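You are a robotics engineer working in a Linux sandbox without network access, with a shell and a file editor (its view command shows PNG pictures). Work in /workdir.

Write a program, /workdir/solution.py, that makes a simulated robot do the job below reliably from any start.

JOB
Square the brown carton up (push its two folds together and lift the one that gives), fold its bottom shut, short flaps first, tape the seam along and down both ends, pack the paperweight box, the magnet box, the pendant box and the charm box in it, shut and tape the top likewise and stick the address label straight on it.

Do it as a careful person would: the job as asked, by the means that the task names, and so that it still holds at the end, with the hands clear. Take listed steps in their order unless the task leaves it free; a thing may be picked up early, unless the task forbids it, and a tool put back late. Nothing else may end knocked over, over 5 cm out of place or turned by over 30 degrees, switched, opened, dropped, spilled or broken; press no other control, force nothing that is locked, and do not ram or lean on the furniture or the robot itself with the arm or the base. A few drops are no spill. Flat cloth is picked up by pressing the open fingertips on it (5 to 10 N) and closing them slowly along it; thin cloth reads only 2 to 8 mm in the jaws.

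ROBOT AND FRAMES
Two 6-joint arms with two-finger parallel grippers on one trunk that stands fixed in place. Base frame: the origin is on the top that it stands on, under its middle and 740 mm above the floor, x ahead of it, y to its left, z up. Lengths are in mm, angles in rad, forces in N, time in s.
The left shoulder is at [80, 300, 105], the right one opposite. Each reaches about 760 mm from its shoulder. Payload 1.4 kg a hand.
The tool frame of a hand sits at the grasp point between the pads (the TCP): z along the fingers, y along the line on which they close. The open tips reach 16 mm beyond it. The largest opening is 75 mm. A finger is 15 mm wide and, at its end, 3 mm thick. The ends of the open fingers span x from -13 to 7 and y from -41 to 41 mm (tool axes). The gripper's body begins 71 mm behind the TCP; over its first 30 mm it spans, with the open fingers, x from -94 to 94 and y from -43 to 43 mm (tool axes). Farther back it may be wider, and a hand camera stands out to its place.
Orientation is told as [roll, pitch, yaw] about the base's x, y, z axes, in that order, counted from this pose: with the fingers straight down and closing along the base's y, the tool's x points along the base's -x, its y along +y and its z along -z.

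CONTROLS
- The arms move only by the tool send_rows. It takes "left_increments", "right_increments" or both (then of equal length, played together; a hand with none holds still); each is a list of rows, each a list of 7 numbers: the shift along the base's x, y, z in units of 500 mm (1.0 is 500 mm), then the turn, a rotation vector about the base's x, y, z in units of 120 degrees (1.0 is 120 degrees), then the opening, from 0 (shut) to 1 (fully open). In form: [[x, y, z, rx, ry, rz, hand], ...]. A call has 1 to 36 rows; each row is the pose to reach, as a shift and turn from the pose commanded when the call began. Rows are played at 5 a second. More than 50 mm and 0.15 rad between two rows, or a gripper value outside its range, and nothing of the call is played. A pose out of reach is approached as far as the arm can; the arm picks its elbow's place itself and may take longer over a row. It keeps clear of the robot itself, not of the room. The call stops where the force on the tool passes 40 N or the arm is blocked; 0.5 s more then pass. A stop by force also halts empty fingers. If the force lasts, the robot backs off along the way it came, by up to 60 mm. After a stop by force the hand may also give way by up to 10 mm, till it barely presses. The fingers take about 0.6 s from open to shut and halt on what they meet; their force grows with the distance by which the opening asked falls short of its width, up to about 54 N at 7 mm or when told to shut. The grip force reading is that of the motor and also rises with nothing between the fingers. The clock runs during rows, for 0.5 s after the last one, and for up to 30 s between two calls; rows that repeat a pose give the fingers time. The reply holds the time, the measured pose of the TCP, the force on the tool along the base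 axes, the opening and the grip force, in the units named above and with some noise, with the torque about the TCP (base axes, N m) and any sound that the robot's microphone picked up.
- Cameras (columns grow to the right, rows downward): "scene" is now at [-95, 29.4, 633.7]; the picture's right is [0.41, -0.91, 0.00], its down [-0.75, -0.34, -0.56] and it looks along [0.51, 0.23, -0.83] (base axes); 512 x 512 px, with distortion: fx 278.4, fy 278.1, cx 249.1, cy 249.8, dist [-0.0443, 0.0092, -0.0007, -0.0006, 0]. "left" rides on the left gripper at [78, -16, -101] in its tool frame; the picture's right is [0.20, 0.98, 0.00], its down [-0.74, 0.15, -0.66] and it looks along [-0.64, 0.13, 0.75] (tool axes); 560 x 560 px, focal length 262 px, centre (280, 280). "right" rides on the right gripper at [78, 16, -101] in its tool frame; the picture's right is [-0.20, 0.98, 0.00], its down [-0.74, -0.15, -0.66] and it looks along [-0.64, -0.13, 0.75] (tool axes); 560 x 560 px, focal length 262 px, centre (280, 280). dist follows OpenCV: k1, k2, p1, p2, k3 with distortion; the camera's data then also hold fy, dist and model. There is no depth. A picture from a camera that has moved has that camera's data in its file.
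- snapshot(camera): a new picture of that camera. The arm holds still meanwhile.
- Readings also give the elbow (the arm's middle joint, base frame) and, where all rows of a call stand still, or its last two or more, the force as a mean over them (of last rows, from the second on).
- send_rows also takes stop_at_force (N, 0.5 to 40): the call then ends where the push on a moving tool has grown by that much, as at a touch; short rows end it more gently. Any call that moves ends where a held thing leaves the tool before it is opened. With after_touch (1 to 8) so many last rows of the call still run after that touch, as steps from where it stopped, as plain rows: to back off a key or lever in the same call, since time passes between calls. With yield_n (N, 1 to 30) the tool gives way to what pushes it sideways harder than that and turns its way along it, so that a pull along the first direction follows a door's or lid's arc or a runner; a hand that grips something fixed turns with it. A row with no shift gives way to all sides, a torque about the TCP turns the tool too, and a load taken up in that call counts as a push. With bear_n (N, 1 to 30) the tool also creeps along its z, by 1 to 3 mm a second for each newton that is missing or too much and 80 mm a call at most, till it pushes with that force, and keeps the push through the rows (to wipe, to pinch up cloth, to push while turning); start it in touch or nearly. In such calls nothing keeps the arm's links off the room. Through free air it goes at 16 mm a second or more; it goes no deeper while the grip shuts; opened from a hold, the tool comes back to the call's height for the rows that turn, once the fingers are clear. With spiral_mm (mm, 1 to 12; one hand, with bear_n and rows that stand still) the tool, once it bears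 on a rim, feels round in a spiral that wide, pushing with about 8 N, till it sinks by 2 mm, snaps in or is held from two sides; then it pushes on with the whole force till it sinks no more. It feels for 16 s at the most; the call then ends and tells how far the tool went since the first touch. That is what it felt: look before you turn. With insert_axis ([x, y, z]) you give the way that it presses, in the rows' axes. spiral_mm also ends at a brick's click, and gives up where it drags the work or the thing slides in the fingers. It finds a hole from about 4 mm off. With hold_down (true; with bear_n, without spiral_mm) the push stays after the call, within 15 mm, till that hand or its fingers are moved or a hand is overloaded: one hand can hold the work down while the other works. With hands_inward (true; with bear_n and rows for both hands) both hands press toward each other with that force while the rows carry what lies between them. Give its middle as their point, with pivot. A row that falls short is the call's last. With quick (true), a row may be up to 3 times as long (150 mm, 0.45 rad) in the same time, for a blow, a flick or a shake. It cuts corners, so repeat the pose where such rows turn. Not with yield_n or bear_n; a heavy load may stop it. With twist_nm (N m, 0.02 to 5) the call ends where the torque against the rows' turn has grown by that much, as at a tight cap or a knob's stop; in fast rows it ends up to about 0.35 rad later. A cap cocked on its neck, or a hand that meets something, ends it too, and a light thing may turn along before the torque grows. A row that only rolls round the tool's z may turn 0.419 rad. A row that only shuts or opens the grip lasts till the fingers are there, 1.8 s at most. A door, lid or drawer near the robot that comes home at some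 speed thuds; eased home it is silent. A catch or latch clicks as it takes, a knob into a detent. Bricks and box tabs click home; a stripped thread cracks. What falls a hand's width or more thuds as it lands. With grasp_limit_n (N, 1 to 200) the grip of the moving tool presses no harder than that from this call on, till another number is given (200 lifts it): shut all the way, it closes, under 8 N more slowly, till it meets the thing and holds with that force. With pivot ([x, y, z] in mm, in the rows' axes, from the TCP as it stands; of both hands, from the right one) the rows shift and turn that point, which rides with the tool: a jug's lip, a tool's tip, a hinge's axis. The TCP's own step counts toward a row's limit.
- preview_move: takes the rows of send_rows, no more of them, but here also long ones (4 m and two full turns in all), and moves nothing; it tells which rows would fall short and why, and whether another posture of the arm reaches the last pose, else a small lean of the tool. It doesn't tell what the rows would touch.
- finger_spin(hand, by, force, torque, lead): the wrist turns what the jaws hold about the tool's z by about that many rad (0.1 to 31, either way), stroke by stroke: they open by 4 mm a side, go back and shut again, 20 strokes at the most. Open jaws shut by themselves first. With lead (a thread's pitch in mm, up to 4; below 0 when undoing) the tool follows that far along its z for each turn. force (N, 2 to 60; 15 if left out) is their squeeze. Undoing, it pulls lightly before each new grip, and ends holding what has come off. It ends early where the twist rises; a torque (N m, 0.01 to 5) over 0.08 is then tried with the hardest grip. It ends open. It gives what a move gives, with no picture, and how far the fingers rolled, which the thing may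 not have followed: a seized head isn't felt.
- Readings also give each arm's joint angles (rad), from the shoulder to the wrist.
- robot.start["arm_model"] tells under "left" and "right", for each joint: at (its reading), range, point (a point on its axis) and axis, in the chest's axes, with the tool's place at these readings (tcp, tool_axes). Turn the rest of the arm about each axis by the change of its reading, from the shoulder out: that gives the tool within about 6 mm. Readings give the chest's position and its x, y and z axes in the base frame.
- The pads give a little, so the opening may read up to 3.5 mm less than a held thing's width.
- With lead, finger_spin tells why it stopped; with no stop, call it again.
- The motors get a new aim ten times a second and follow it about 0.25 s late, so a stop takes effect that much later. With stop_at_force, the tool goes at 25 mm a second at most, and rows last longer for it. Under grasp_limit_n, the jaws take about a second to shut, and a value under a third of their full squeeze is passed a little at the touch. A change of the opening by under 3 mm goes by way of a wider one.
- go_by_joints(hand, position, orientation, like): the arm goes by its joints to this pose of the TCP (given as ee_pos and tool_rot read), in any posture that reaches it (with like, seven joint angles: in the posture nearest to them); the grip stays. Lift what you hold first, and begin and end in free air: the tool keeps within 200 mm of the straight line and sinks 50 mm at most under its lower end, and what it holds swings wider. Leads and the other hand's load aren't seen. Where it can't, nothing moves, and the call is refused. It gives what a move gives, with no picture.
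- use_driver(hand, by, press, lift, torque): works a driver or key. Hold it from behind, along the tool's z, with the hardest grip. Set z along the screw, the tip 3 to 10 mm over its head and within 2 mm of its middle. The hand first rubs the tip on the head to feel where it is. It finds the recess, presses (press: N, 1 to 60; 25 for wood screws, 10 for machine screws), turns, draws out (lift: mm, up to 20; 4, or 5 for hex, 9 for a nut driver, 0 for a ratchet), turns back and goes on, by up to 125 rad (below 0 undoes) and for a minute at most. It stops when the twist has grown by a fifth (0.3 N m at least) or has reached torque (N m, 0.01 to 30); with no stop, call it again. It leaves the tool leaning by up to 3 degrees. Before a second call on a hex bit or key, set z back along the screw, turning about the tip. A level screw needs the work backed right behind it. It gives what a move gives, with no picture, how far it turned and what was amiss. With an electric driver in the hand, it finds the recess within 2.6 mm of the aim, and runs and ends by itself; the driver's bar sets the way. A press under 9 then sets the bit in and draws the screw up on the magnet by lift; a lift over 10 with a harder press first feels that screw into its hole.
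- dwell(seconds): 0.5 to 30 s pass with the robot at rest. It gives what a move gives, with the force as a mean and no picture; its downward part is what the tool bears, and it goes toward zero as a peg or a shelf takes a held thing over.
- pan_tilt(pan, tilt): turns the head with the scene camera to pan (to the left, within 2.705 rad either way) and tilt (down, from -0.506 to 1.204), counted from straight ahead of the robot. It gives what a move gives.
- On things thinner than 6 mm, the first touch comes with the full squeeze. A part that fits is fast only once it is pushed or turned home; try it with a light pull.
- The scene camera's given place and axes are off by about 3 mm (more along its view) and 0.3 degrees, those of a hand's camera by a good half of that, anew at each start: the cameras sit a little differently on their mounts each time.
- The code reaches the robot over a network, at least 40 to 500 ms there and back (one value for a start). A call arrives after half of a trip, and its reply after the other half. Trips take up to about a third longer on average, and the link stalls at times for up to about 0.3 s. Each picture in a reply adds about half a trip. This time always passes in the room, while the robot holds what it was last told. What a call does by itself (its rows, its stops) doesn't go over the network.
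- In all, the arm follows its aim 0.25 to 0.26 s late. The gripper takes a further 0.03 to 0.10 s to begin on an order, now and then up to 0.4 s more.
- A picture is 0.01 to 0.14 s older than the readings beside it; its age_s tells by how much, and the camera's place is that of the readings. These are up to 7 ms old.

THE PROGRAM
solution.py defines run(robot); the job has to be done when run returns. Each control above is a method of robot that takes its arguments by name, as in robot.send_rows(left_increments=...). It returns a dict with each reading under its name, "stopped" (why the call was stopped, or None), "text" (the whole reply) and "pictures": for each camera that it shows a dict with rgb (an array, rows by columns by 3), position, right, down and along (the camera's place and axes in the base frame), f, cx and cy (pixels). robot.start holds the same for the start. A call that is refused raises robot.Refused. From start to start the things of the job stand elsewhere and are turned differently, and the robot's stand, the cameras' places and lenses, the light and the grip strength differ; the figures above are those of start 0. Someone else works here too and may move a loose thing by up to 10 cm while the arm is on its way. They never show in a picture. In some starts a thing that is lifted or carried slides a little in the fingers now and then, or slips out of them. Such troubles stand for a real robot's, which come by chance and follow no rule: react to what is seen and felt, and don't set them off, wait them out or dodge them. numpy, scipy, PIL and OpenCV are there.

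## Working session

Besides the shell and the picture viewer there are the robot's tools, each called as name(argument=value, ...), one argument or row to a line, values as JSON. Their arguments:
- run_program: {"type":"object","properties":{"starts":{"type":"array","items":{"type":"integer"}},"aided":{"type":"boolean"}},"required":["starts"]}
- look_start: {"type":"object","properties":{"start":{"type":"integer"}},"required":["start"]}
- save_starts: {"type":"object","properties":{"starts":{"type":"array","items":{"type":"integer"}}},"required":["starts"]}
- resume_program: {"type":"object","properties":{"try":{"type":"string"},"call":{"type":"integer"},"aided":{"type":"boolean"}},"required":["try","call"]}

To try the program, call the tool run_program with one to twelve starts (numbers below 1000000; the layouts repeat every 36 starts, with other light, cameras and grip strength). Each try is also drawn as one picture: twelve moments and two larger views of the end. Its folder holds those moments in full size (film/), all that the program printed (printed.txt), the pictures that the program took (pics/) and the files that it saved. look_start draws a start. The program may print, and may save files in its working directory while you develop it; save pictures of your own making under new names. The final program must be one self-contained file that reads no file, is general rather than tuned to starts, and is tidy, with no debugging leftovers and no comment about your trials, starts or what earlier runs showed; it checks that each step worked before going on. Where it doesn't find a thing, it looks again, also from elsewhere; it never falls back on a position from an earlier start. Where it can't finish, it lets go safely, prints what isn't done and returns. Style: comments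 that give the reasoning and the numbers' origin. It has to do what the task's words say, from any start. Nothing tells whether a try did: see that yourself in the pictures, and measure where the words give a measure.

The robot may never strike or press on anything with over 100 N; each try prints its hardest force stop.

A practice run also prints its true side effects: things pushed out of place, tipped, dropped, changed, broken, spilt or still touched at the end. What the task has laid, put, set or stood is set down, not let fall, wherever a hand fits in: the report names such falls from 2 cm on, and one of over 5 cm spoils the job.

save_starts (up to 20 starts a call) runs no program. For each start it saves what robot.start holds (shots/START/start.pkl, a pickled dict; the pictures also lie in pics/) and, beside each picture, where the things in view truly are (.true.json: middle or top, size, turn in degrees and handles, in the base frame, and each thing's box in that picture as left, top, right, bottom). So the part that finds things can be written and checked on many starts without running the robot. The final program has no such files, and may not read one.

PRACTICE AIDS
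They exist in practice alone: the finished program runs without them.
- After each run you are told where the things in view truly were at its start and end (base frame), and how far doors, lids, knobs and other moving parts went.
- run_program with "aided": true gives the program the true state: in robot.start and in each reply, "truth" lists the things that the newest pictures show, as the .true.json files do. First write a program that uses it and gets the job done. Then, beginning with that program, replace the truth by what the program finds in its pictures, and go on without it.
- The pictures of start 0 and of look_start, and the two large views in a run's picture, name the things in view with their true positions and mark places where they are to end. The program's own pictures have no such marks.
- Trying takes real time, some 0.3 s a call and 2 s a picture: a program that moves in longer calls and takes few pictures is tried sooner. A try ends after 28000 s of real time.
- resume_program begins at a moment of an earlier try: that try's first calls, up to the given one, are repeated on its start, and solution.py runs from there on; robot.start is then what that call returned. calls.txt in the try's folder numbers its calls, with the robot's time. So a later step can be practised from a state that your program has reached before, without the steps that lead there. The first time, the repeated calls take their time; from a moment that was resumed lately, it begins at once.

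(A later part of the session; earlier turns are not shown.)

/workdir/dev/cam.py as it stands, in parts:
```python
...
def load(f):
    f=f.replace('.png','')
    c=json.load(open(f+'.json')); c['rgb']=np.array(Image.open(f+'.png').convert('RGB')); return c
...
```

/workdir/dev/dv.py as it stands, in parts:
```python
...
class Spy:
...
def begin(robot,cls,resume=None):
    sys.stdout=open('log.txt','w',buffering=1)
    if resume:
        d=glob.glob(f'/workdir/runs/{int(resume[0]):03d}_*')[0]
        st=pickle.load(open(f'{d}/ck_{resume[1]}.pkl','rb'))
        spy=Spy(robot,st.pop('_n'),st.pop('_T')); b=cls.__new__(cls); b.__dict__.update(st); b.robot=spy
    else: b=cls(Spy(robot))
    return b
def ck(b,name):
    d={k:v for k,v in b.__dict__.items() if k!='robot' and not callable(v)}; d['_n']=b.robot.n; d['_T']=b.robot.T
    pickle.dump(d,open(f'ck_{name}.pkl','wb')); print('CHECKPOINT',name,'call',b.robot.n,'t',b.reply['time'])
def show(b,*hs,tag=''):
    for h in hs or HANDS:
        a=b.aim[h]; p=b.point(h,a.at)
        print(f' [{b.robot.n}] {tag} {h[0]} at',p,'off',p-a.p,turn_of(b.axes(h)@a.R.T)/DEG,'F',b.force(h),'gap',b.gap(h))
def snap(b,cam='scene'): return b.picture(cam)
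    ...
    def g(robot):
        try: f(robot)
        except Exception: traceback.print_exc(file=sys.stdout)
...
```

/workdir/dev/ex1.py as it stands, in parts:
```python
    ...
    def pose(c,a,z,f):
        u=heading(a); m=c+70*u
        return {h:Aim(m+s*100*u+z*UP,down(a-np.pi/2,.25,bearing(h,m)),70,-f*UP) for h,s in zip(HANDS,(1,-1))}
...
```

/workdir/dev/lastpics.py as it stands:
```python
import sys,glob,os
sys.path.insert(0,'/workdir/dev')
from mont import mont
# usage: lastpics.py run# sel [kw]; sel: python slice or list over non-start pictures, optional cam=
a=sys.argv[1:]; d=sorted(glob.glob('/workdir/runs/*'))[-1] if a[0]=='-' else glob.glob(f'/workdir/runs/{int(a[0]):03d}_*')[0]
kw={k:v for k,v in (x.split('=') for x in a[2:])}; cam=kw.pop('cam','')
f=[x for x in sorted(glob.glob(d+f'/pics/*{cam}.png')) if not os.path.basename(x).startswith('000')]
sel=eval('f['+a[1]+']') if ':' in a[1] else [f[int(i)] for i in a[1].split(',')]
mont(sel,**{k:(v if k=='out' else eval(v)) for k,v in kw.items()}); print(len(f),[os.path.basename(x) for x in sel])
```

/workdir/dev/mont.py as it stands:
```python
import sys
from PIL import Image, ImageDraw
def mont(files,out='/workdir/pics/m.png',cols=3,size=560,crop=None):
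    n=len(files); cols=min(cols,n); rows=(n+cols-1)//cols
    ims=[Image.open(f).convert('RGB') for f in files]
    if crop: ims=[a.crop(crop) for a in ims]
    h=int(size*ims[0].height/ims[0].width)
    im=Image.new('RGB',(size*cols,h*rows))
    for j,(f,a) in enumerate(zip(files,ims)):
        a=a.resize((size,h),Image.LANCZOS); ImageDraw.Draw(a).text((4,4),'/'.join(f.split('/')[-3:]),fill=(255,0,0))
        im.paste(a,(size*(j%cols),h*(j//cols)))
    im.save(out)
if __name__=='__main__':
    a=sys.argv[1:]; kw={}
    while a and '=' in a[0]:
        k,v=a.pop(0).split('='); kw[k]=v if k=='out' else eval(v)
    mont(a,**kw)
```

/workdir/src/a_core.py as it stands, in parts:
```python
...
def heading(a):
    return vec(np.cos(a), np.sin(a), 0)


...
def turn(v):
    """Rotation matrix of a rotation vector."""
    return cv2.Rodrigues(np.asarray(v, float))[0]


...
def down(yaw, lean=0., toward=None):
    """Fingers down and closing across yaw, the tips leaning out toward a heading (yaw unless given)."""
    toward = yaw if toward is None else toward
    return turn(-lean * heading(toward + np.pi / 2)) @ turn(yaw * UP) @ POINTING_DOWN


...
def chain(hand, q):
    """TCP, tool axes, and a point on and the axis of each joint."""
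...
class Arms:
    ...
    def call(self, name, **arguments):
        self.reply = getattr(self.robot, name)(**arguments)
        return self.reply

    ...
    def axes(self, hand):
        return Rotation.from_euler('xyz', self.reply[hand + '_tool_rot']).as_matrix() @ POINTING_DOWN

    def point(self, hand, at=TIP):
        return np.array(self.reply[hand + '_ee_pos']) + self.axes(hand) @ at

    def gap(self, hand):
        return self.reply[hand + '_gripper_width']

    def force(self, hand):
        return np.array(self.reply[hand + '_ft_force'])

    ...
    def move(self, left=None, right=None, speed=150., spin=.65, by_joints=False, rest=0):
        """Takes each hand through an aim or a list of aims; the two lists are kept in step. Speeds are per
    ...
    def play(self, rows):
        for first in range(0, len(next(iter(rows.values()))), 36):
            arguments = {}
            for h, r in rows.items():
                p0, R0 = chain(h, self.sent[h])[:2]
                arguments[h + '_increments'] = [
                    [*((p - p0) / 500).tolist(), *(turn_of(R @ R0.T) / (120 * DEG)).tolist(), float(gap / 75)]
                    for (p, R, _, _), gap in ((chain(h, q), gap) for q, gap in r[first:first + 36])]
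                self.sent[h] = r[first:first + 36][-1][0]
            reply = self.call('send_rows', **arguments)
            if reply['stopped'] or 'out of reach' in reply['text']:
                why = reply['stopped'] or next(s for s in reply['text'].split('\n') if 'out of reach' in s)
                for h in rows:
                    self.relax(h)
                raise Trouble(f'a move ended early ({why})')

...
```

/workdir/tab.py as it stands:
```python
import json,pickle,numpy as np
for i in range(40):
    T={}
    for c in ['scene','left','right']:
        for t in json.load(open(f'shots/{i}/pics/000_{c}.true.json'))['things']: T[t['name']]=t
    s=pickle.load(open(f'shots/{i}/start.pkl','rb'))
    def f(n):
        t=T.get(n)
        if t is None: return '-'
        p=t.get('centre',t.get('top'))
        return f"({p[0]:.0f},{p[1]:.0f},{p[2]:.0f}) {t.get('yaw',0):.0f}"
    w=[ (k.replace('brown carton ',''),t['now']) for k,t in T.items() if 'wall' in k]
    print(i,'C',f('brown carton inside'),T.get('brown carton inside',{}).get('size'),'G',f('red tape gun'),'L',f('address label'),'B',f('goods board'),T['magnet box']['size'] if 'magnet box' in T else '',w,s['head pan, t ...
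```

```bash
cd /workdir && cat dev/layouts.py && python3 tab.py
```

```text
import json,glob,numpy as np,cv2
def things(i):
    T={}
    for f in glob.glob(f'/workdir/shots/{i}/pics/*.true.json'):
        for t in json.load(open(f))['things']: T[t['name'].replace('brown carton ','')]=t
    return T
def box(c,yaw,sx,sy):
    a=np.radians(yaw); u=np.array([np.cos(a),np.sin(a)]); v=np.array([-u[1],u[0]]); c=np.array(c[:2])
    return [c+u*sx/2*i+v*sy/2*j for i,j in ((1,1),(1,-1),(-1,-1),(-1,1))]
if __name__=='__main__':
  S=.22; W,H=int(1600*S),int(620*S); im=np.full((H*9,W*4,3),255,np.uint8)
  for i in range(36):
    T=things(i); ox,oy=(i%4)*W,(i//4)*H
    def px(P): return np.array([[ox+(850-p[1])*S,oy+(520-p[0])*S] for p in P],np.int32)
    cv2.rectangle(im,(ox,oy),(ox+W,oy+H),(200,200,200)); cv2.putText(im,str(i),(ox+2,oy+14),0,.5,(0,0,0))
    for y in (300,0,-300): cv2.circle(im,tuple(map(int,px([(60 if y else 0,y)])[0])),9,(90,90,90),-1)
    for y in (0,200,-200): cv2.polylines(im,[px([(500,y),(100,y)])],False,(220,220,220))
    if 'inside' in T:
        t=T['inside']; a=np.radians(t['yaw']); u=np.array([np.cos(a),np.sin(a)]); w=np.array([u[1],-u[0]]); c=np.array(t['top'][:2])-45.5*w
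        cv2.polylines(im,[px(box(c+70*u,t['yaw'],340,241))],True,(0,100,200),2); cv2.polylines(im,[px([c-100*u,c-100*u+120*w])],False,(255,0,0),2)
    for k,col in (('red tape gun',(0,0,255)),('label feeder',(0,0,0)),('goods board',(0,160,0)),('address label',(200,0,200))):
        if k in T: t=T[k]; cv2.polylines(im,[px(box(t['centre'],t['yaw'],*t['size'][:2]))],True,col,1)
  cv2.imwrite('/workdir/pics/m.png',im)
0 C (254,231,74) 99 [188.0, 128.0] G (175,523,29) 176 L (318,682,75) 81 B (248,-72,4) -163 [54.0, 54.0, 40.0] [('left wall', 2.0), ('back wall', 178.0)] [0.424, 0.972] [0.2, 0.1, 105.2] [-95.   29.4 633.7]
1 C (307,225,74) 119 [188.0, 128.0] G (254,518,29) -178 L (277,712,75) 128 B (277,-170,4) -107 [54.0, 54.0, 40.0] [('left wall', 2.0), ('back wall', 178.0)] [0.38, 1.15] [-0.1, -0.1, 105.2] [-104.7   22.1  622.1]
2 C (346,175,74) 94 [188.0, 128.0] G (224,468,29) -176 L (319,660,75) 121 B (302,-94,4) 102 [54.0, 54.0, 40.0] [('back wall', 178.0), ('left wall', 2.0)] [0.398, 1.105] [0.1, 0.1, 104.9] [-102.1   24.3  624.9]
3 C (233,-157,74) -169 [188.0, 128.0] G (227,92,29) -177 L (239,286,75) 65 B (267,-506,4) -174 [54.0, 54.0, 40.0] [('back wall', 178.0)] [-0.236, 1.145] [0.0, -0.3, 105.1] [-101.8  -13.9  622.3]
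4 C (272,210,74) 90 [188.0, 128.0] G (192,535,29) 180 L (258,675,75) 90 B (210,-145,4) -91 [54.0, 54.0, 40.0] [('back wall', 178.0), ('left wall', 2.0)] [0.387, 1.072] [-0.1, -0.2, 105.0] [-99.8  24.6 627. ]
5 C (269,225,74) 92 [188.0, 128.0] G (175,533,29) -179 L (282,682,75) 85 B (284,-1,4) 2 [54.0, 54.0, 40.0] [('back wall', 178.0), ('left wall', 2.0)] [0.443, 1.073] [0.1, -0.3, 104.9] [-101.4   27.9  626.9]
6 C (268,227,74) 97 [188.0, 128.0] G (174,530,29) -173 L (247,696,75) 72 B (262,-33,4) -23 [54.0, 54.0, 40.0] [('left wall', 2.0), ('back wall', 178.0)] [0.489, 0.904] [0.2, -0.2, 104.9] [-93.6  35.4 638.8]
7 C (297,210,74) 92 [188.0, 128.0] G (187,518,29) 175 L (243,685,75) 84 B (233,-108,4) 65 [54.0, 54.0, 40.0] [('back wall', 178.0), ('left wall', 2.0)] [0.433, 1.159] [0.1, 0.0, 105.1] [-106.5   24.8  621.5]
8 C (293,163,74) 99 [188.0, 128.0] G (200,472,29) 176 L (308,623,75) 89 B (251,-95,4) 74 [54.0, 54.0, 40.0] [('back wall', 178.0), ('left wall', 2.0)] [0.342, 1.052] [-0.1, 0.0, 105.0] [-97.4  22.2 628.3]
9 C (279,205,74) 91 [188.0, 128.0] G (180,514,29) -178 L (266,705,75) 108 B (212,-32,4) 96 [54.0, 54.0, 40.0] [('back wall', 178.0), ('left wall', 2.0)] [0.473, 1.023] [0.1, -0.0, 104.8] [-99.2  31.1 630.3]
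10 C (319,-189,74) 176 [188.0, 128.0] G (219,-23,29) 174 L (331,150,75) 105 B - [54.0, 54.0, 40.0] [('left wall', 2.0), ('back wall', 178.0)] [-0.445, 0.942] [-0.1, -0.1, 105.0] [-94.  -31.5 635.9]
11 C (244,206,74) 77 [188.0, 128.0] G (130,521,29) -178 L (237,704,75) 82 B (190,-58,4) 79 [54.0, 54.0, 40.0] [('back wall', 178.0), ('left wall', 2.0)] [0.557, 1.045] [0.1, 0.1, 105.0] [-103.3   35.3  628.7]
12 C (272,210,74) 90 [188.0, 128.0] G (192,535,29) 180 L (258,675,75) 90 B (253,-38,4) 79 [54.0, 54.0, 40.0] [('back wall', 178.0), ('left wall', 2.0)] [0.518, 1.101] [0.1, -0.0, 105.0] [-105.3   31.3  625. ]
13 C (292,-181,74) 98 [188.0, 128.0] G (208,115,29) -175 L (277,312,75) 121 B - [54.0, 54.0, 40.0] [('left wall', 2.0), ('back wall', 178.0)] [-0.262, 0.883] [0.0, 0.0, 104.9] [-86.2 -19.8 640.3]
14 C (272,210,74) 90 [188.0, 128.0] G (192,535,29) 180 L (258,675,75) 90 B (176,-37,4) -179 [54.0, 54.0, 40.0] [('back wall', 178.0), ('left wall', 2.0)] [0.532, 1.077] [0.0, 0.0, 105.1] [-104.3   32.9  626.6]
15 C (279,216,74) 98 [188.0, 128.0] G (175,518,29) 175 L (256,685,75) 99 B (243,-76,4) -166 [54.0, 54.0, 40.0] [('back wall', 178.0), ('left wall', 2.0)] [0.496, 0.983] [-0.1, 0.1, 105.1] [-97.8  33.6 632.9]
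16 C (302,-388,74) 87 [188.0, 128.0] G (242,-15,29) 180 L (308,125,75) 90 B - [54.0, 54.0, 40.0] [('back wall', 178.0), ('left wall', 2.0)] [-0.469, 1.093] [-0.0, 0.0, 104.7] [-103.2  -28.8  625.6]
17 C (384,217,74) 100 [188.0, 128.0] G (299,517,29) -176 L (298,688,75) 72 B (214,-33,4) -178 [54.0, 54.0, 40.0] [('back wall', 178.0), ('left wall', 2.0)] [0.463, 0.942] [-0.1, -0.0, 104.8] [-94.5  32.6 635.9]
18 C (290,201,74) 71 [188.0, 128.0] G - L (251,690,75) 100 B (244,-94,4) -68 [54.0, 54.0, 40.0] [('back wall', 178.0), ('left wall', 2.0)] [0.45, 0.923] [0.2, -0.0, 104.9] [-93.2  32.4 637.3]
19 C (284,143,74) 101 [188.0, 128.0] G (214,436,29) -178 L (242,586,75) 76 B (257,-150,4) 156 [54.0, 54.0, 40.0] [('back wall', 178.0), ('left wall', 2.0)] [0.401, 1.031] [-0.1, 0.1, 104.9] [-97.7  26.4 629.6]
20 C (270,225,74) 106 [188.0, 128.0] G (224,533,29) -175 L (221,691,75) 85 B (191,-71,4) 105 [54.0, 54.0, 40.0] [('left wall', 2.0), ('back wall', 178.0)] [0.532, 1.121] [0.1, -0.0, 105.0] [-106.8   31.3  623.9]
21 C (317,215,74) 101 [188.0, 128.0] G (302,518,29) -177 L (346,689,75) 82 B (354,-43,4) -107 [54.0, 54.0, 40.0] [('back wall', 178.0), ('left wall', 2.0)] [0.396, 1.079] [-0.0, -0.1, 105.1] [-100.4   24.9  626.5]
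22 C (282,-338,74) 82 [188.0, 128.0] G (225,-15,29) 180 L (324,129,75) 85 B - [54.0, 54.0, 40.0] [('back wall', 178.0), ('left wall', 2.0)] [-0.49, 0.848] [-0.1, -0.0, 105.0] [-91.  -36.9 643. ]
23 C (305,196,74) 76 [188.0, 128.0] G (169,523,29) -180 L (306,704,75) 101 B (230,-54,4) -173 [54.0, 54.0, 40.0] [('back wall', 178.0), ('left wall', 2.0)] [0.482, 0.915] [0.1, -0.1, 104.9] [-93.9  34.7 637.9]
24 C (271,214,74) 102 [188.0, 128.0] G (194,521,29) -168 L (302,705,75) 84 B (229,-134,4) -167 [54.0, 54.0, 40.0] [('left wall', 2.0), ('back wall', 178.0)] [0.41, 1.131] [0.1, 0.1, 105.0] [-104.1   24.3  623.2]
25 C (264,166,74) 98 [188.0, 128.0] G (189,509,29) -178 L (274,691,75) 99 B (207,-115,4) -172 [54.0, 54.0, 40.0] [('back wall', 178.0), ('left wall', 2.0)] [0.401, 0.979] [0.0, 0.1, 105.1] [-94.7  27.8 633.2]
26 C (272,210,74) 90 [188.0, 128.0] G (192,535,29) 180 L (258,675,75) 90 B (263,-83,4) 73 [54.0, 54.0, 40.0] [('back wall', 178.0), ('left wall', 2.0)] [0.457, 1.004] [0.0, -0.1, 105.1] [-97.7  30.7 631.6]
27 C (248,231,74) 92 [188.0, 128.0] G (165,537,29) -179 L (312,691,75) 94 B (182,-68,4) -2 [54.0, 54.0, 40.0] [('back wall', 178.0), ('left wall', 2.0)] [0.48, 1.079] [0.1, 0.0, 105.2] [-102.8   29.8  626.5]
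28 C (235,188,74) 103 [188.0, 128.0] G (152,472,29) 177 L (230,631,75) 58 B (249,-68,4) -90 [54.0, 54.0, 40.0] [('back wall', 178.0), ('left wall', 2.0)] [0.466, 1.026] [0.0, 0.0, 105.1] [-99.3  30.5 630. ]
29 C (322,-340,74) 90 [188.0, 128.0] G (242,-15,29) 180 L (308,125,75) 90 B - [54.0, 54.0, 40.0] [('left wall', 2.0), ('back wall', 178.0)] [-0.428, 0.892] [-0.2, 0.0, 105.0] [-90.8 -31.5 639.6]
30 C (284,191,74) 74 [188.0, 128.0] G (209,521,29) 174 L (197,679,75) 89 B (244,-59,4) -115 [54.0, 54.0, 40.0] [('back wall', 178.0), ('left wall', 2.0)] [0.464, 0.993] [-0.0, -0.0, 105.0] [-97.3  31.3 632.3]
31 C (241,210,74) 91 [188.0, 128.0] G (191,519,29) -177 L (219,705,75) 93 B (260,-116,4) -53 [54.0, 54.0, 40.0] [('back wall', 178.0), ('left wall', 2.0)] [0.469, 1.079] [-0.0, 0.1, 105.2] [-102.2   29.3  626. ]
32 C (273,-322,74) 129 [188.0, 128.0] G (254,-20,29) -175 L (324,153,75) 90 B - [54.0, 54.0, 40.0] [('left wall', 2.0), ('back wall', 178.0)] [-0.449, 0.976] [0.1, -0.0, 105.1] [-95.9 -30.8 633.4]
33 C (242,202,74) 92 [188.0, 128.0] G (188,516,29) 171 L (209,712,75) 109 B (229,-85,4) -157 [54.0, 54.0, 40.0] [('back wall', 178.0), ('left wall', 2.0)] [0.51, 1.11] [-0.1, 0.1, 105.0] [-105.5   30.5  624.5]
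34 C (252,348,74) 173 [188.0, 128.0] G (212,504,29) 179 L (231,680,75) 75 B (252,-120,4) -159 [54.0, 54.0, 40.0] [('left wall', 2.0), ('back wall', 178.0)] [0.394, 0.979] [-0.1, -0.0, 104.9] [-94.5  27.4 633.3]
35 C (304,192,74) 76 [188.0, 128.0] G (192,520,29) -175 L (250,705,75) 101 B (234,-76,4) 146 [54.0, 54.0, 40.0] [('back wall', 178.0), ('left wall', 2.0)] [0.466, 0.92] [-0.0, -0.1, 104.9] [-93.5  33.5 637.6]
36 C (254,231,74) 99 [188.0, 128.0] G (175,523,29) 176 L (318,682,75) 81 B (248,-72,4) -163 [54.0, 54.0, 40.0] [('left wall', 2.0), ('back wall', 178.0)] [0.452, 1.035] [0.1, 0.1, 105.0] [-99.3  29.4 629.3]
37 C (307,225,74) 119 [188.0, 128.0] G (254,518,29) -178 L (277,712,75) 128 B (277,-170,4) -107 [54.0, 54.0, 40.0] [('left wall', 2.0), ('back wall', 178.0)] [0.36, 0.927] [-0.1, -0.0, 105.0] [-90.7  26.1 637. ]
38 C (346,175,74) 94 [188.0, 128.0] G (224,468,29) -176 L (319,660,75) 121 B (302,-94,4) 102 [54.0, 54.0, 40.0] [('back wall', 178.0), ('left wall', 2.0)] [0.396, 0.848] [-0.0, 0.2, 105.0] [-87.8  30.1 643. ]
39 C (233,-157,74) -169 [188.0, 128.0] G (227,92,29) -177 L (239,286,75) 65 B (267,-506,4) -174 [54.0, 54.0, 40.0] [('back wall', 178.0)] [-0.208, 1.093] [-0.1, -0.2, 105.0] [-97.8 -13.2 625.6]
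```

```bash
cd /workdir && cat > dev/ex2.py <<'EOF'
from ex1 import *
from geo import *
PARTS={'brown carton':('centre',(0,-71.5,0)),'back wall':('centre',(0,71.5,0)),'left wall':('centre',(101.5,0,0)),'right wall':('centre',(-101.5,0,0))}
for e,s in(('top',1),('bottom',-1)):
    PARTS.update({f'front {e} flap':('pivot',(0,-71.5,50*s)),f'back {e} flap':('pivot',(0,71.5,50*s)),f'left {e} flap':('pivot',(101.5,0,47*s)),f'right {e} flap':('pivot',(-101.5,0,47*s))})
def true_box(b,cam='scene',say=True):
    snap(b,cam); T=b.robot.fresh; M=[];P=[]
    for k,(key,m) in PARTS.items():
        if k in T: M.append(m); P.append(T[k][key])
    M=np.array(M,float);P=np.array(P,float)
    R=Rotation.align_vectors(P-P.mean(0),M-M.mean(0))[0].as_matrix(); C=P.mean(0)-R@M.mean(0)
    if say: print('   BOX',C.round(),'ex',np.round(R[:,0]*100),'ez',np.round(R[:,2]*100),len(M),' '.join(''.join(x[0] for x in k.split()[:2])+f"={t['now']:.0f}" for k,t in sorted(T.items()) if 'now' in t))
    return C,R
SQ={'left':down(-10*DEG,50*DEG,-70*DEG),'right':down(0,60*DEG,60*DEG)}
def tips(T,n,half,f,R=SQ): return {h:Aim(T+s*half*n,R[h],0,-s*f*n) for h,s in zip(HANDS,(1,-1))}
def take(b,T,n,half,f=5):
    b.move(**{h:a.but(90*UP) for h,a in tips(T,n,half+30,0).items()},by_joints=True,speed=220)
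    b.move(**tips(T,n,half+15,0)); b.move(**tips(T,n,half,2),speed=60)
    half=(b.point('left')-b.point('right'))@n/2
    b.move(**tips(T,n,half,f)); show(b); print('half',half); return half
def path(b,pts,half,f,speed=100):
    W=[tips(T,n,half,f) for T,n in pts]; b.move(**{h:[w[h] for w in W] for h in HANDS},speed=speed)
def let_go(b,T,n,half):
    b.move(**tips(T,n,half+20,0),speed=80); b.move(**tips(T+60*UP,n,half+60,0))
def rollA(b,f=5):
    C,R=true_box(b); n=R[:,0]*np.sign(R[1,0]); T=C-38*R[:,2]-46*UP
    half=take(b,T,n,104,f); true_box(b)
    path(b,[(vec(350,-120,T[2]+3),Y)],half,f); show(b); true_box(b)
    for x,z in((345,70),(330,120),(300,165),(280,190),(280,220)):
        path(b,[(vec(x,-120,z),Y)],half,f); show(b); true_box(b)
    path(b,[(vec(270,-120,158),Y)],half,f,60); show(b); true_box(b)
    let_go(b,vec(270,-120,160),Y,half); true_box(b)
EOF
cat > solution.py <<'EOF'
import sys; sys.path.insert(0,'/workdir/dev')
from ex2 import *
@guard
def run(robot):
    b=begin(robot,Arms,(25,'sq'))
    rollA(b); ck(b,'stand')
EOF
```

```text
(no output)
```

resume_program(
  try="025_start13",
  call=58,
  aided=true,
)

```text
start 13: the program ran to its end; ended at 110 s after 21 calls; force stops 0; side effects: none; picture: runs/027_start13/film.png
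truly, at the start (base frame, mm): brown carton middle [247.0, -187.0, 2.0], turned 98.0 degrees; paperweight box middle [182.0, -502.0, 28.0], turned -129.0 degrees; brown carton inside top [292.0, -181.0, 74.0], turned 98.0 degrees; magnet box middle [115.0, -576.0, 28.0], turned -137.0 degrees; pendant box middle [257.0, -568.0, 28.0], turned -134.0 degrees; charm box middle [190.0, -643.0, 28.0], turned -126.0 degrees; address label middle [277.0, 312.0, 75.0], turned 121.0 degrees; brown carton left bottom flap middle [333.0, -205.0, 8.0], turned to 0.0 degrees (shut 90.0, open 0.0); label feeder middle [254.0, 299.0, 38.0], turned 121.0 degrees; brown carton front bottom flap middle [333.0, -175.0, 2.0], turned to 0.0 degrees (shut 90.0, open 0.0); brown carton left wall middle [252.0, -217.0, 8.0], turned to 2.0 degrees (shut 90.0, open 0.0); brown carton left top flap middle [170.0, -229.0, 8.0], turned to 0.0 degrees (shut 90.0, open 0.0); brown carton front top flap middle [162.0, -199.0, 2.0], turned to 0.0 degrees (shut 90.0, open 0.0); red tape gun middle [208.0, 115.0, 29.0], turned -175.0 degrees; brown carton back bottom flap middle [313.0, -37.0, 11.0], turned to 0.0 degrees (shut 90.0, open 0.0); brown carton back wall middle [228.0, -49.0, 11.0], turned to 178.0 degrees (shut 90.0, open 0.0)
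truly, at the end (base frame, mm): brown carton middle [283.0, -106.0, 122.0], turned 111.0 degrees; paperweight box middle [182.0, -502.0, 28.0], turned -129.0 degrees; brown carton inside top [216.0, -132.0, 166.0], turned 111.0 degrees; pendant box middle [257.0, -568.0, 28.0], turned -134.0 degrees; charm box middle [190.0, -643.0, 28.0], turned -126.0 degrees; address label middle [277.0, 312.0, 75.0], turned 121.0 degrees; brown carton left bottom flap middle [247.0, -206.0, 204.0], turned to 0.0 degrees (shut 90.0, open 0.0); brown carton left wall middle [247.0, -206.0, 122.0], turned to 72.4 degrees (shut 90.0, open 0.0); brown carton right bottom flap middle [175.0, -16.0, 204.0], turned to 0.0 degrees (shut 90.0, open 0.0); brown carton right wall middle [175.0, -16.0, 122.0], turned to 72.4 degrees (shut 90.0, open 0.0); brown carton front bottom flap middle [282.0, -106.0, 208.0], turned to 1.5 degrees (shut 90.0, open 0.0); brown carton left top flap middle [247.0, -206.0, 39.0], turned to 1.0 degrees (shut 90.0, open 0.0); brown carton right top flap middle [175.0, -16.0, 39.0], turned to 0.1 degrees (shut 90.0, open 0.0); brown carton back bottom flap middle [139.0, -116.0, 208.0], turned to -0.0 degrees (shut 90.0, open 0.0); brown carton back wall middle [140.0, -116.0, 122.0], turned to 107.6 degrees (shut 90.0, open 0.0); brown carton front top flap middle [283.0, -106.0, 35.0], turned to 0.1 degrees (shut 90.0, open 0.0)
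truly, parts that move: brown carton left bottom flap turns from 90 (shut) to 0 (open) degrees: 0 at the start, 0 to 0 on the way, 0 at the end; brown carton front bottom flap turns from 90 (shut) to 0 (open) degrees: 0 at the start, 0 to 1.5 on the way, 1.5 at the end; brown carton left wall turns from 90 (shut) to 0 (open) degrees: 2 at the start, 2 to 83.9 on the way, 72.4 at the end; brown carton left top flap turns from 90 (shut) to 0 (open) degrees: 0 at the start, 0 to 1 on the way, 1 at the end; brown carton front top flap turns from 90 (shut) to 0 (open) degrees: 0 at the start, 0 to 0.1 on the way, 0.1 at the end; brown carton back bottom flap turns from 90 (shut) to 0 (open) degrees: 0 at the start, 0 to 0 on the way, -0 at the end; brown carton back wall turns from 90 (shut) to 0 (open) degrees: 178 at the start, 96.1 to 178 on the way, 107.6 at the end; brown carton right wall turns from 90 (shut) to 0 (open) degrees: 83.9 at the start, 72.4 to 83.9 on the way, 72.4 at the end
```

```bash
cd /workdir && dev/log 220; python3 dev/lastpics.py - -9: size=400 cols=3 "crop=(120,80,440,400)"
```

```text
/workdir/runs/027_start13 19:58
   BOX [ 294. -190.   74.] ex [  -3. -100.    3.] ez [-100.    3.    0.] 10 bb=0 bt=0 bw=96 lb=0 lt=1 lw=84 rb=0 rt=0 rw=84
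 [63]  l at [332.9 -87.2  28. ] off [-3.2 -0.8  3.4] [-0.7 -0.1 -0.5] F [-1.   6.7 -0.5] gap 0.0
 [63]  r at [ 328.  -296.1   30. ] off [-0.8  1.  -0.5] [0.2 0.5 0.1] F [ 0.2 -4.2  0.3] gap 0.1
half 105.43544484704023
   BOX [ 296. -188.   74.] ex [  -2. -100.    2.] ez [-100.    2.    0.] 11 bb=0 bt=0 bw=97 ft=0 lb=0 lt=1 lw=83 rb=0 rt=0 rw=83
 [65]  l at [352.4 -16.2  26.7] off [ 2.4 -1.6 -3.8] [ 0.4 -0.2  0.5] F [ 3.1  1.6 -0.8] gap 0.0
 [65]  r at [ 349.8 -225.3   30.9] off [-0.2  0.1  0.4] [0.8 0.1 0.4] F [ 2.  -6.8 -1.4] gap 0.1
   BOX [ 316. -116.   78.] ex [  -1. -100.    2.] ez [-100.    1.   -2.] 11 bb=0 bt=0 bw=98 ft=0 lb=0 lt=1 lw=82 rb=0 rt=0 rw=82
 [67]  l at [345.4 -13.3  62.6] off [ 0.4  1.3 -7.4] [ 0.5 -0.1  0.3] F [ 0.6  4.3 -1.5] gap 0.0
 [67]  r at [ 340.7 -222.7   66.3] off [-4.3  2.7 -3.7] [0.9 1.3 0.3] F [-0.8 -2.2 -2.7] gap 0.1
   BOX [ 297. -110.  105.] ex [  -3. -100.    2.] ez [-96.   2. -26.] 11 bb=0 bt=0 bw=101 ft=0 lb=0 lt=1 lw=79 rb=0 rt=0 rw=79
 [69]  l at [327.5 -14.1 111.9] off [-2.5  0.4 -8.1] [ 0.2  0.5 -0.6] F [-2.   4.8 -2.4] gap 0.0
 [69]  r at [ 327.7 -223.5  114.8] off [-2.3  1.9 -5.2] [0.4 1.3 0.4] F [ 0.1 -2.2 -2.3] gap 0.1
   BOX [ 269. -111.  136.] ex [  -2. -100.    1.] ez [-78.   1. -62.] 11 bb=0 bt=0 bw=102 ft=0 lb=0 lt=1 lw=78 rb=0 rt=0 rw=78
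 [71]  l at [299.1 -20.7 162.8] off [-0.9 -6.1 -2.2] [-1.  -0.  -1.2] F [-1.5  1.9 -3.1] gap 0.0
 [71]  r at [ 294.4 -217.7  165.1] off [-5.6  7.7  0.1] [2.2 1.8 0.8] F [ 0.5 -0.8 -0.2] gap 0.1
   BOX [ 231. -108.  122.] ex [ 12. -99.   0.] ez [   0.   -0. -100.] 12 bb=-0 bt=0 bw=106 fb=1 ft=0 lb=0 lt=1 lw=74 rb=0 rt=0 rw=74
 [73]  l at [280.7 -26.7 196.4] off [  0.7 -12.1   6.4] [-3.1 -0.9 -2. ] F [ 1.   1.3 -2.5] gap 0.0
 [73]  r at [ 272.4 -214.   192.7] off [-7.6 11.5  2.7] [3.5 2.5 1.2] F [-0.6  2.  -2.6] gap 0.1
   BOX [ 217. -108.  122.] ex [ 22. -97.   0.] ez [   0.   -0. -100.] 12 bb=-0 bt=0 bw=107 fb=1 ft=0 lb=0 lt=1 lw=73 rb=0 rt=0 rw=73
 [75]  l at [279.6 -26.9 230.2] off [ -0.4 -12.3  10.2] [-3.6 -1.5 -2.1] F [-1.1  1.  -2. ] gap 0.0
 [75]  r at [ 271.2 -213.8  224.3] off [-8.8 11.6  4.3] [3.3 1.9 1.2] F [-1.7  2.7 -1.7] gap 0.1
   BOX [ 216. -108.  122.] ex [ 23. -97.   0.] ez [   0.   -0. -100.] 12 bb=-0 bt=0 bw=107 fb=1 ft=0 lb=0 lt=1 lw=73 rb=0 rt=0 rw=73
 [77]  l at [271.  -28.3 171.7] off [  1.  -13.8  13.7] [-3.3 -1.  -2. ] F [ 2.2 -1.5  1.6] gap 0.0
 [77]  r at [ 262.7 -215.4  166.1] off [-7.3 10.1  8.1] [3.6 2.  1.1] F [ 1.4 -1.4  2.7] gap 0.1
   BOX [ 212. -112.  122.] ex [ 26. -97.   0.] ez [   0.   -0. -100.] 12 bb=-0 bt=0 bw=108 fb=2 ft=0 lb=0 lt=1 lw=72 rb=0 rt=0 rw=72
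Traceback (most recent call last):
  File "/workdir/dev/dv.py", line 44, in g
    try: f(robot)
         ~^^^^^^^
  File "solution.py", line 6, in run
    rollA(b); ck(b,'stand')
    ~~~~~^^^
  File "/workdir/dev/ex2.py", line 32, in rollA
    let_go(b,vec(270,-120,160),Y,half); true_box(b)
    ~~~~~~^^^^^^^^^^^^^^^^^^^^^^^^^^^^
  File "/workdir/dev/ex2.py", line 24, in let_go
    b.move(**tips(T,n,half+20,0),speed=80); b.move(**tips(T+60*UP,n,half+60,0))
                                            ~~~~~~^^^^^^^^^^^^^^^^^^^^^^^^^^^^^
  File "/workdir/src/a_core.py", line 188, in move
    part = {h: [self.between(h, self.aim[h], last[h], ends[h], (k + 1) / count, by_joints)
                ~~~~~~~~~~~~^^^^^^^^^^^^^^^^^^^^^^^^^^^^^^^^^^^^^^^^^^^^^^^^^^^^^^^^^^^^^^
  File "/workdir/src/a_core.py", line 176, in between
    return self.command(hand, Aim(p0 + t * (end.p - p0), R, None, start.push + t * (end.push - start.push), end.at))
           ~~~~~~~~~~~~^^^^^^^^^^^^^^^^^^^^^^^^^^^^^^^^^^^^^^^^^^^^^^^^^^^^^^^^^^^^^^^^^^^^^^^^^^^^^^^^^^^^^^^^^^^^^
  File "/workdir/src/a_core.py", line 165, in command
    raise Trouble(f'the {hand} hand cannot reach {aim.p.round()} {q.round(2)}')
dv.Trouble: the right hand cannot reach [ 270. -285.  220.] [-0.7 -0.1  1.8  1.7 -1.  -0.8]
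10 ['077_scene.png', '083_scene.png', '085_scene.png', '087_scene.png', '089_scene.png', '091_scene.png', '093_scene.png', '095_scene.png', '097_scene.png']
```

View /workdir/pics/m.png

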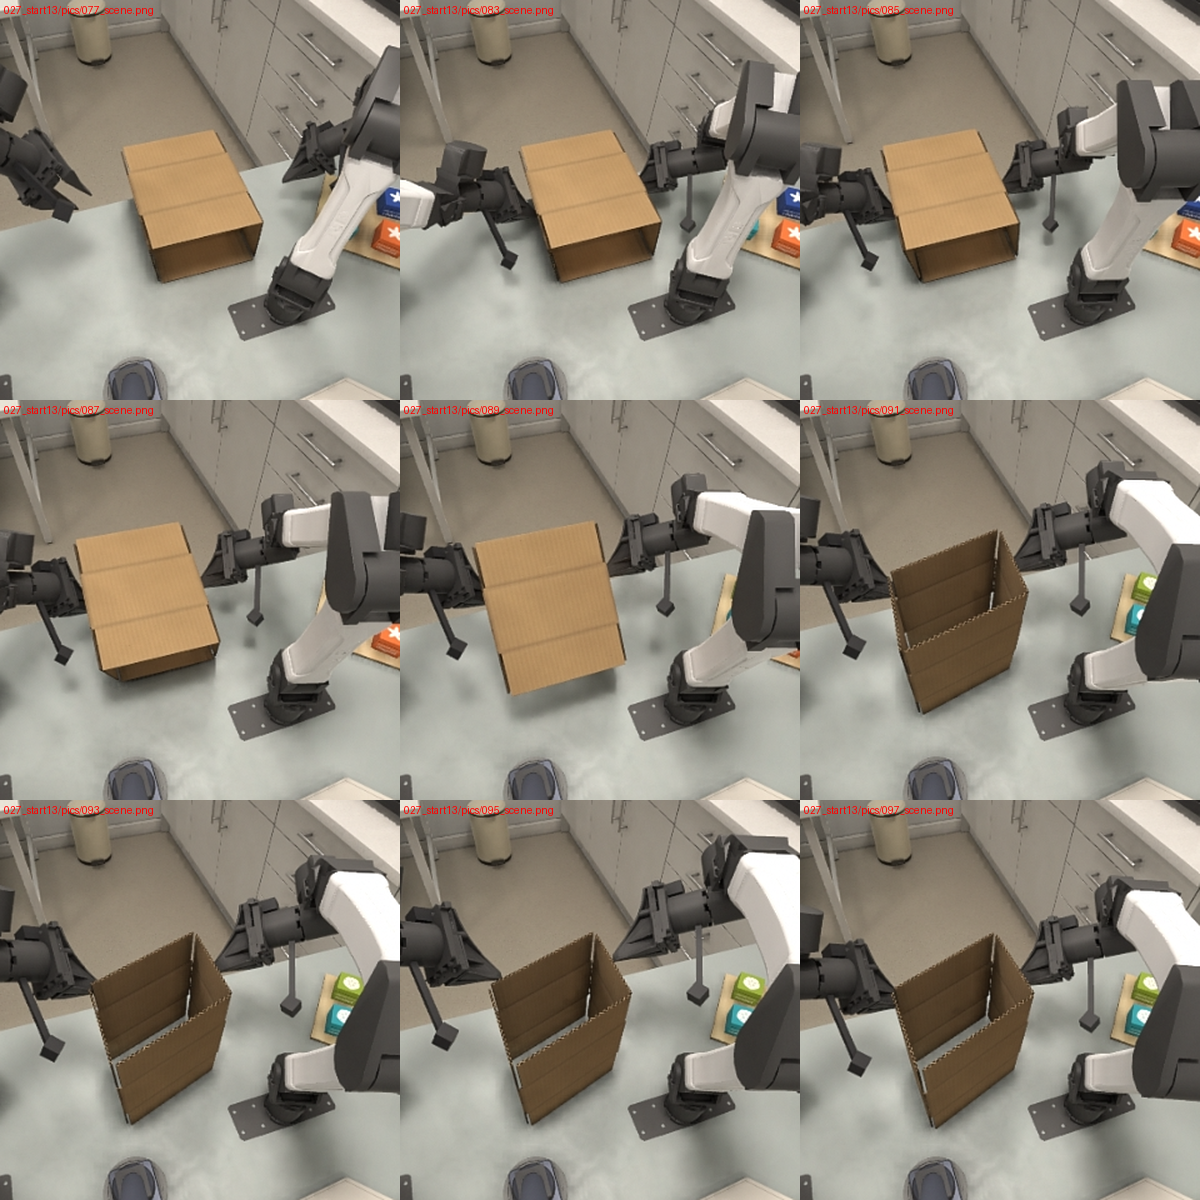

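```bash
cd /workdir && cat > solution.py <<'EOF'
import sys; sys.path.insert(0,'/workdir/dev')
from ex2 import *
@guard
def run(robot):
    b=begin(robot,Arms,(25,'sq'))
    C,R=true_box(b); u=heading(88*DEG); Rt=down(np.pi/2+np.pi/2,35*DEG,-60*DEG)
    def th(tag):
        snap(b); T=b.robot.fresh; print(tag,'t',b.reply['time'],round(180-T['back wall']['now'],1),T.get('brown carton',{}).get('centre'),b.force('left')); return 180-T['back wall']['now']
    def go(to,hold,f=7):
        t0=th('before'); bw=np.array(b.robot.fresh['back wall']['centre'])
        def at(t,f,dz=0): return Aim(bw+(50 if to>t0 else -50)*u+143*((np.cos(t*DEG)-np.cos(t0*DEG))*u+(np.sin(t*DEG)-np.sin(t0*DEG))*UP)+(2+dz)*UP,Rt,0,-f*UP)
        b.move(left=at(t0,0,25)); b.move(left=[at(t0,0),at(t0,f)],speed=80)
        b.move(left=[at(t,f if t<110 else 5) for t in np.linspace(t0,to,4)[1:]],speed=80); th(f' at {to}')
        if hold: b.call('dwell',seconds=hold); th(' held')
        b.move(left=[at(to,0,10),at(to,0,70)],speed=60); th(' free'); b.call('dwell',seconds=3); th(' free+3')
    b.move(left=Aim([280,-120,220],Rt,0))
    go(72,0); go(70,12); go(105,0); go(105,12); go(125,0); go(125,12)
EOF
```

```text
(no output)
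```

resume_program(
  try="025_start13",
  call=58,
  aided=true,
)

```text
start 13: the program ran to its end; ended at 91 s after 1 calls; force stops 0; side effects: none; picture: runs/028_start13/film.png
truly, at the start (base frame, mm): brown carton middle [247.0, -187.0, 2.0], turned 98.0 degrees; paperweight box middle [182.0, -502.0, 28.0], turned -129.0 degrees; brown carton inside top [292.0, -181.0, 74.0], turned 98.0 degrees; magnet box middle [115.0, -576.0, 28.0], turned -137.0 degrees; pendant box middle [257.0, -568.0, 28.0], turned -134.0 degrees; charm box middle [190.0, -643.0, 28.0], turned -126.0 degrees; address label middle [277.0, 312.0, 75.0], turned 121.0 degrees; brown carton left bottom flap middle [333.0, -205.0, 8.0], turned to 0.0 degrees (shut 90.0, open 0.0); label feeder middle [254.0, 299.0, 38.0], turned 121.0 degrees; brown carton front bottom flap middle [333.0, -175.0, 2.0], turned to 0.0 degrees (shut 90.0, open 0.0); brown carton left wall middle [252.0, -217.0, 8.0], turned to 2.0 degrees (shut 90.0, open 0.0); brown carton left top flap middle [170.0, -229.0, 8.0], turned to 0.0 degrees (shut 90.0, open 0.0); brown carton front top flap middle [162.0, -199.0, 2.0], turned to 0.0 degrees (shut 90.0, open 0.0); red tape gun middle [208.0, 115.0, 29.0], turned -175.0 degrees; brown carton back bottom flap middle [313.0, -37.0, 11.0], turned to 0.0 degrees (shut 90.0, open 0.0); brown carton back wall middle [228.0, -49.0, 11.0], turned to 178.0 degrees (shut 90.0, open 0.0)
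truly, at the end (base frame, mm): brown carton middle [294.0, -199.0, 2.0], turned 88.0 degrees; paperweight box middle [182.0, -502.0, 28.0], turned -129.0 degrees; magnet box middle [115.0, -576.0, 28.0], turned -137.0 degrees; pendant box middle [257.0, -568.0, 28.0], turned -134.0 degrees; charm box middle [190.0, -643.0, 28.0], turned -126.0 degrees; address label middle [277.0, 312.0, 75.0], turned 121.0 degrees; brown carton left wall middle [291.0, -293.0, 74.0], turned to 83.9 degrees (shut 90.0, open 0.0); brown carton left bottom flap middle [373.0, -296.0, 74.0], turned to 0.0 degrees (shut 90.0, open 0.0); brown carton left top flap middle [208.0, -290.0, 73.0], turned to 1.0 degrees (shut 90.0, open 0.0); brown carton right wall middle [298.0, -90.0, 73.0], turned to 83.9 degrees (shut 90.0, open 0.0); brown carton right top flap middle [216.0, -87.0, 73.0], turned to 0.1 degrees (shut 90.0, open 0.0); brown carton right bottom flap middle [380.0, -93.0, 73.0], turned to 0.0 degrees (shut 90.0, open 0.0); goods board middle [186.0, -572.0, 4.0], turned -132.0 degrees; brown carton back wall middle [295.0, -184.0, 145.0], turned to 96.1 degrees (shut 90.0, open 0.0); brown carton back top flap middle [208.0, -181.0, 145.0], turned to 0.0 degrees (shut 90.0, open 0.0); brown carton back bottom flap middle [381.0, -187.0, 145.0], turned to 0.0 degrees (shut 90.0, open 0.0)
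truly, parts that move: brown carton left bottom flap turns from 90 (shut) to 0 (open) degrees: 0 at the start, 0 to 0 on the way, 0 at the end; brown carton front bottom flap turns from 90 (shut) to 0 (open) degrees: 0 at the start, 0 to 0 on the way, 0 at the end; brown carton left wall turns from 90 (shut) to 0 (open) degrees: 2 at the start, 2 to 83.9 on the way, 83.9 at the end; brown carton left top flap turns from 90 (shut) to 0 (open) degrees: 0 at the start, 0 to 1 on the way, 1 at the end; brown carton front top flap turns from 90 (shut) to 0 (open) degrees: 0 at the start, 0 to 0 on the way, 0 at the end; brown carton back bottom flap turns from 90 (shut) to 0 (open) degrees: 0 at the start, 0 to 0 on the way, 0 at the end; brown carton back wall turns from 90 (shut) to 0 (open) degrees: 178 at the start, 96.1 to 178 on the way, 96.1 at the end; brown carton right wall turns from 90 (shut) to 0 (open) degrees: 83.9 at the start, 83.9 to 83.9 on the way, 83.9 at the end
```

```bash
cd /workdir && dev/log 220
```

```text
/workdir/runs/028_start13 19:59
   BOX [ 294. -190.   74.] ex [  -3. -100.    3.] ez [-100.    3.    0.] 10 bb=0 bt=0 bw=96 lb=0 lt=1 lw=84 rb=0 rt=0 rw=84
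Traceback (most recent call last):
  File "/workdir/dev/dv.py", line 44, in g
    try: f(robot)
         ~^^^^^^^
  File "solution.py", line 16, in run
    b.move(left=Aim([280,-120,220],Rt,0))
    ~~~~~~^^^^^^^^^^^^^^^^^^^^^^^^^^^^^^^
  File "/workdir/src/a_core.py", line 188, in move
    part = {h: [self.between(h, self.aim[h], last[h], ends[h], (k + 1) / count, by_joints)
                ~~~~~~~~~~~~^^^^^^^^^^^^^^^^^^^^^^^^^^^^^^^^^^^^^^^^^^^^^^^^^^^^^^^^^^^^^^
  File "/workdir/src/a_core.py", line 176, in between
    return self.command(hand, Aim(p0 + t * (end.p - p0), R, None, start.push + t * (end.push - start.push), end.at))
           ~~~~~~~~~~~~^^^^^^^^^^^^^^^^^^^^^^^^^^^^^^^^^^^^^^^^^^^^^^^^^^^^^^^^^^^^^^^^^^^^^^^^^^^^^^^^^^^^^^^^^^^^^
  File "/workdir/src/a_core.py", line 165, in command
    raise Trouble(f'the {hand} hand cannot reach {aim.p.round()} {q.round(2)}')
dv.Trouble: the left hand cannot reach [279. -35. 195.] [-0.8 -0.1  1.8  0.9  0.3 -2.2]
```

```bash
cd /workdir && cat > dev/mock.py <<'EOF'
"""dry run of solution.py with a perfectly tracking robot and frozen truth: catches reach/syntax errors"""
import sys,os,re; sys.path.insert(0,'/workdir/dev')
import dv; from dv import *
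src=open('/workdir/solution.py').read()
class Fake:
    class Refused(Exception): pass
    def __init__(s):
        m=re.search(r"begin\(robot,\w+,\((\d+),'(\w+)'\)",src)
        st=pickle.load(open(glob.glob(f'/workdir/runs/{int(m[1]):03d}_*/ck_{m[2]}.pkl')[0],'rb'))
        s.r=dict(st['reply']); s.truth=list(st['_T'].values()); s.pose={h:chain(h,st['sent'][h])[:2] for h in HANDS}; s.start=s.rep()
    def rep(s,**k): return dict(s.r,text='',stopped=None,truth=s.truth,**k)
    def set(s,h,p,R): s.pose[h]=p,R; s.r[h+'_ee_pos']=list(p); s.r[h+'_tool_rot']=Rotation.from_matrix(R@POINTING_DOWN).as_euler('xyz')
    def send_rows(s,**k):
        for h in HANDS:
            if h+'_increments' in k:
                r=np.array(k[h+'_increments'][-1]); p,R=s.pose[h]; s.set(h,p+500*r[:3],turn(r[3:6]*120*DEG)@R); s.r[h+'_gripper_width']=75*r[6]; n=len(k[h+'_increments'])
        s.r['time']+=n/5+.8; return s.rep()
    def snapshot(s,camera): return s.rep(pictures={camera:None})
    def __getattr__(s,n): return lambda **k:s.rep()
os.makedirs('/tmp/mock',exist_ok=True); os.chdir('/tmp/mock'); g={}; exec(compile(src,'solution.py','exec'),g); g['run'](Fake())
sys.stdout=sys.__stdout__; t=open('log.txt').read(); i=t.find('Traceback'); print('MOCK',t[i:][-700:] if i>=0 else 'ok '+t[-150:])
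EOF
sed -i 's/Rt=down(np.pi\/2+np.pi\/2,35/Rt=down(-60*DEG,35/' solution.py; python3 dev/mock.py
```

```text
MOCK move
    part = {h: [self.between(h, self.aim[h], last[h], ends[h], (k + 1) / count, by_joints)
                ~~~~~~~~~~~~^^^^^^^^^^^^^^^^^^^^^^^^^^^^^^^^^^^^^^^^^^^^^^^^^^^^^^^^^^^^^^
  File "/workdir/src/a_core.py", line 176, in between
    return self.command(hand, Aim(p0 + t * (end.p - p0), R, None, start.push + t * (end.push - start.push), end.at))
           ~~~~~~~~~~~~^^^^^^^^^^^^^^^^^^^^^^^^^^^^^^^^^^^^^^^^^^^^^^^^^^^^^^^^^^^^^^^^^^^^^^^^^^^^^^^^^^^^^^^^^^^^^
  File "/workdir/src/a_core.py", line 165, in command
    raise Trouble(f'the {hand} hand cannot reach {aim.p.round()} {q.round(2)}')
dv.Trouble: the left hand cannot reach [ 293. -234.  172.] [-1.2  1.   0.2  1.3 -0.1 -0.1]
```

resume_program(
  try="025_start13",
  call=58,
  aided=true,
)

```text
start 13: the program ran to its end; ended at 95 s after 3 calls; force stops 0; side effects: none; picture: runs/029_start13/film.png
truly, at the start (base frame, mm): brown carton middle [247.0, -187.0, 2.0], turned 98.0 degrees; paperweight box middle [182.0, -502.0, 28.0], turned -129.0 degrees; brown carton inside top [292.0, -181.0, 74.0], turned 98.0 degrees; magnet box middle [115.0, -576.0, 28.0], turned -137.0 degrees; pendant box middle [257.0, -568.0, 28.0], turned -134.0 degrees; charm box middle [190.0, -643.0, 28.0], turned -126.0 degrees; address label middle [277.0, 312.0, 75.0], turned 121.0 degrees; brown carton left bottom flap middle [333.0, -205.0, 8.0], turned to 0.0 degrees (shut 90.0, open 0.0); label feeder middle [254.0, 299.0, 38.0], turned 121.0 degrees; brown carton front bottom flap middle [333.0, -175.0, 2.0], turned to 0.0 degrees (shut 90.0, open 0.0); brown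 carton left wall middle [252.0, -217.0, 8.0], turned to 2.0 degrees (shut 90.0, open 0.0); brown carton left top flap middle [170.0, -229.0, 8.0], turned to 0.0 degrees (shut 90.0, open 0.0); brown carton front top flap middle [162.0, -199.0, 2.0], turned to 0.0 degrees (shut 90.0, open 0.0); red tape gun middle [208.0, 115.0, 29.0], turned -175.0 degrees; brown carton back bottom flap middle [313.0, -37.0, 11.0], turned to 0.0 degrees (shut 90.0, open 0.0); brown carton back wall middle [228.0, -49.0, 11.0], turned to 178.0 degrees (shut 90.0, open 0.0)
truly, at the end (base frame, mm): brown carton middle [294.0, -199.0, 2.0], turned 88.0 degrees; paperweight box middle [182.0, -502.0, 28.0], turned -129.0 degrees; magnet box middle [115.0, -576.0, 28.0], turned -137.0 degrees; pendant box middle [257.0, -568.0, 28.0], turned -134.0 degrees; charm box middle [190.0, -643.0, 28.0], turned -126.0 degrees; address label middle [277.0, 312.0, 75.0], turned 121.0 degrees; brown carton back wall middle [295.0, -184.0, 145.0], turned to 96.1 degrees (shut 90.0, open 0.0); brown carton back top flap middle [208.0, -181.0, 145.0], turned to 0.0 degrees (shut 90.0, open 0.0); brown carton left wall middle [291.0, -293.0, 74.0], turned to 83.9 degrees (shut 90.0, open 0.0); brown carton left bottom flap middle [373.0, -296.0, 74.0], turned to 0.0 degrees (shut 90.0, open 0.0); brown carton left top flap middle [208.0, -290.0, 73.0], turned to 1.0 degrees (shut 90.0, open 0.0); brown carton back bottom flap middle [381.0, -187.0, 145.0], turned to 0.0 degrees (shut 90.0, open 0.0); brown carton right wall middle [298.0, -90.0, 73.0], turned to 83.9 degrees (shut 90.0, open 0.0); brown carton right top flap middle [216.0, -87.0, 73.0], turned to 0.1 degrees (shut 90.0, open 0.0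); goods board middle [186.0, -572.0, 4.0], turned -132.0 degrees; brown carton right bottom flap middle [380.0, -93.0, 73.0], turned to 0.0 degrees (shut 90.0, open 0.0)
truly, parts that move: brown carton left bottom flap turns from 90 (shut) to 0 (open) degrees: 0 at the start, 0 to 0 on the way, 0 at the end; brown carton front bottom flap turns from 90 (shut) to 0 (open) degrees: 0 at the start, 0 to 0 on the way, 0 at the end; brown carton left wall turns from 90 (shut) to 0 (open) degrees: 2 at the start, 2 to 83.9 on the way, 83.9 at the end; brown carton left top flap turns from 90 (shut) to 0 (open) degrees: 0 at the start, 0 to 1 on the way, 1 at the end; brown carton front top flap turns from 90 (shut) to 0 (open) degrees: 0 at the start, 0 to 0 on the way, 0 at the end; brown carton back bottom flap turns from 90 (shut) to 0 (open) degrees: 0 at the start, 0 to 0 on the way, 0 at the end; brown carton back wall turns from 90 (shut) to 0 (open) degrees: 178 at the start, 96.1 to 178 on the way, 96.1 at the end; brown carton right wall turns from 90 (shut) to 0 (open) degrees: 83.9 at the start, 83.9 to 83.9 on the way, 83.9 at the end
```

```bash
cd /workdir && dev/log 220
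```

```text
/workdir/runs/029_start13 20:00
   BOX [ 294. -190.   74.] ex [  -3. -100.    3.] ez [-100.    3.    0.] 10 bb=0 bt=0 bw=96 lb=0 lt=1 lw=84 rb=0 rt=0 rw=84
before t 94.2 83.9 [294.0, -199.0, 2.0] [-3.   6.7 -4.1]
Traceback (most recent call last):
  File "/workdir/dev/dv.py", line 44, in g
    try: f(robot)
         ~^^^^^^^
  File "solution.py", line 17, in run
    go(72,0); go(70,12); go(105,0); go(105,12); go(125,0); go(125,12)
    ~~^^^^^^
  File "solution.py", line 12, in go
    b.move(left=at(t0,0,25)); b.move(left=[at(t0,0),at(t0,f)],speed=80)
    ~~~~~~^^^^^^^^^^^^^^^^^^
  File "/workdir/src/a_core.py", line 188, in move
    part = {h: [self.between(h, self.aim[h], last[h], ends[h], (k + 1) / count, by_joints)
                ~~~~~~~~~~~~^^^^^^^^^^^^^^^^^^^^^^^^^^^^^^^^^^^^^^^^^^^^^^^^^^^^^^^^^^^^^^
  File "/workdir/src/a_core.py", line 176, in between
    return self.command(hand, Aim(p0 + t * (end.p - p0), R, None, start.push + t * (end.push - start.push), end.at))
           ~~~~~~~~~~~~^^^^^^^^^^^^^^^^^^^^^^^^^^^^^^^^^^^^^^^^^^^^^^^^^^^^^^^^^^^^^^^^^^^^^^^^^^^^^^^^^^^^^^^^^^^^^
  File "/workdir/src/a_core.py", line 165, in command
    raise Trouble(f'the {hand} hand cannot reach {aim.p.round()} {q.round(2)}')
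dv.Trouble: the left hand cannot reach [ 293. -234.  172.] [-1.2  1.   0.2  1.3 -0.1 -0.1]
```

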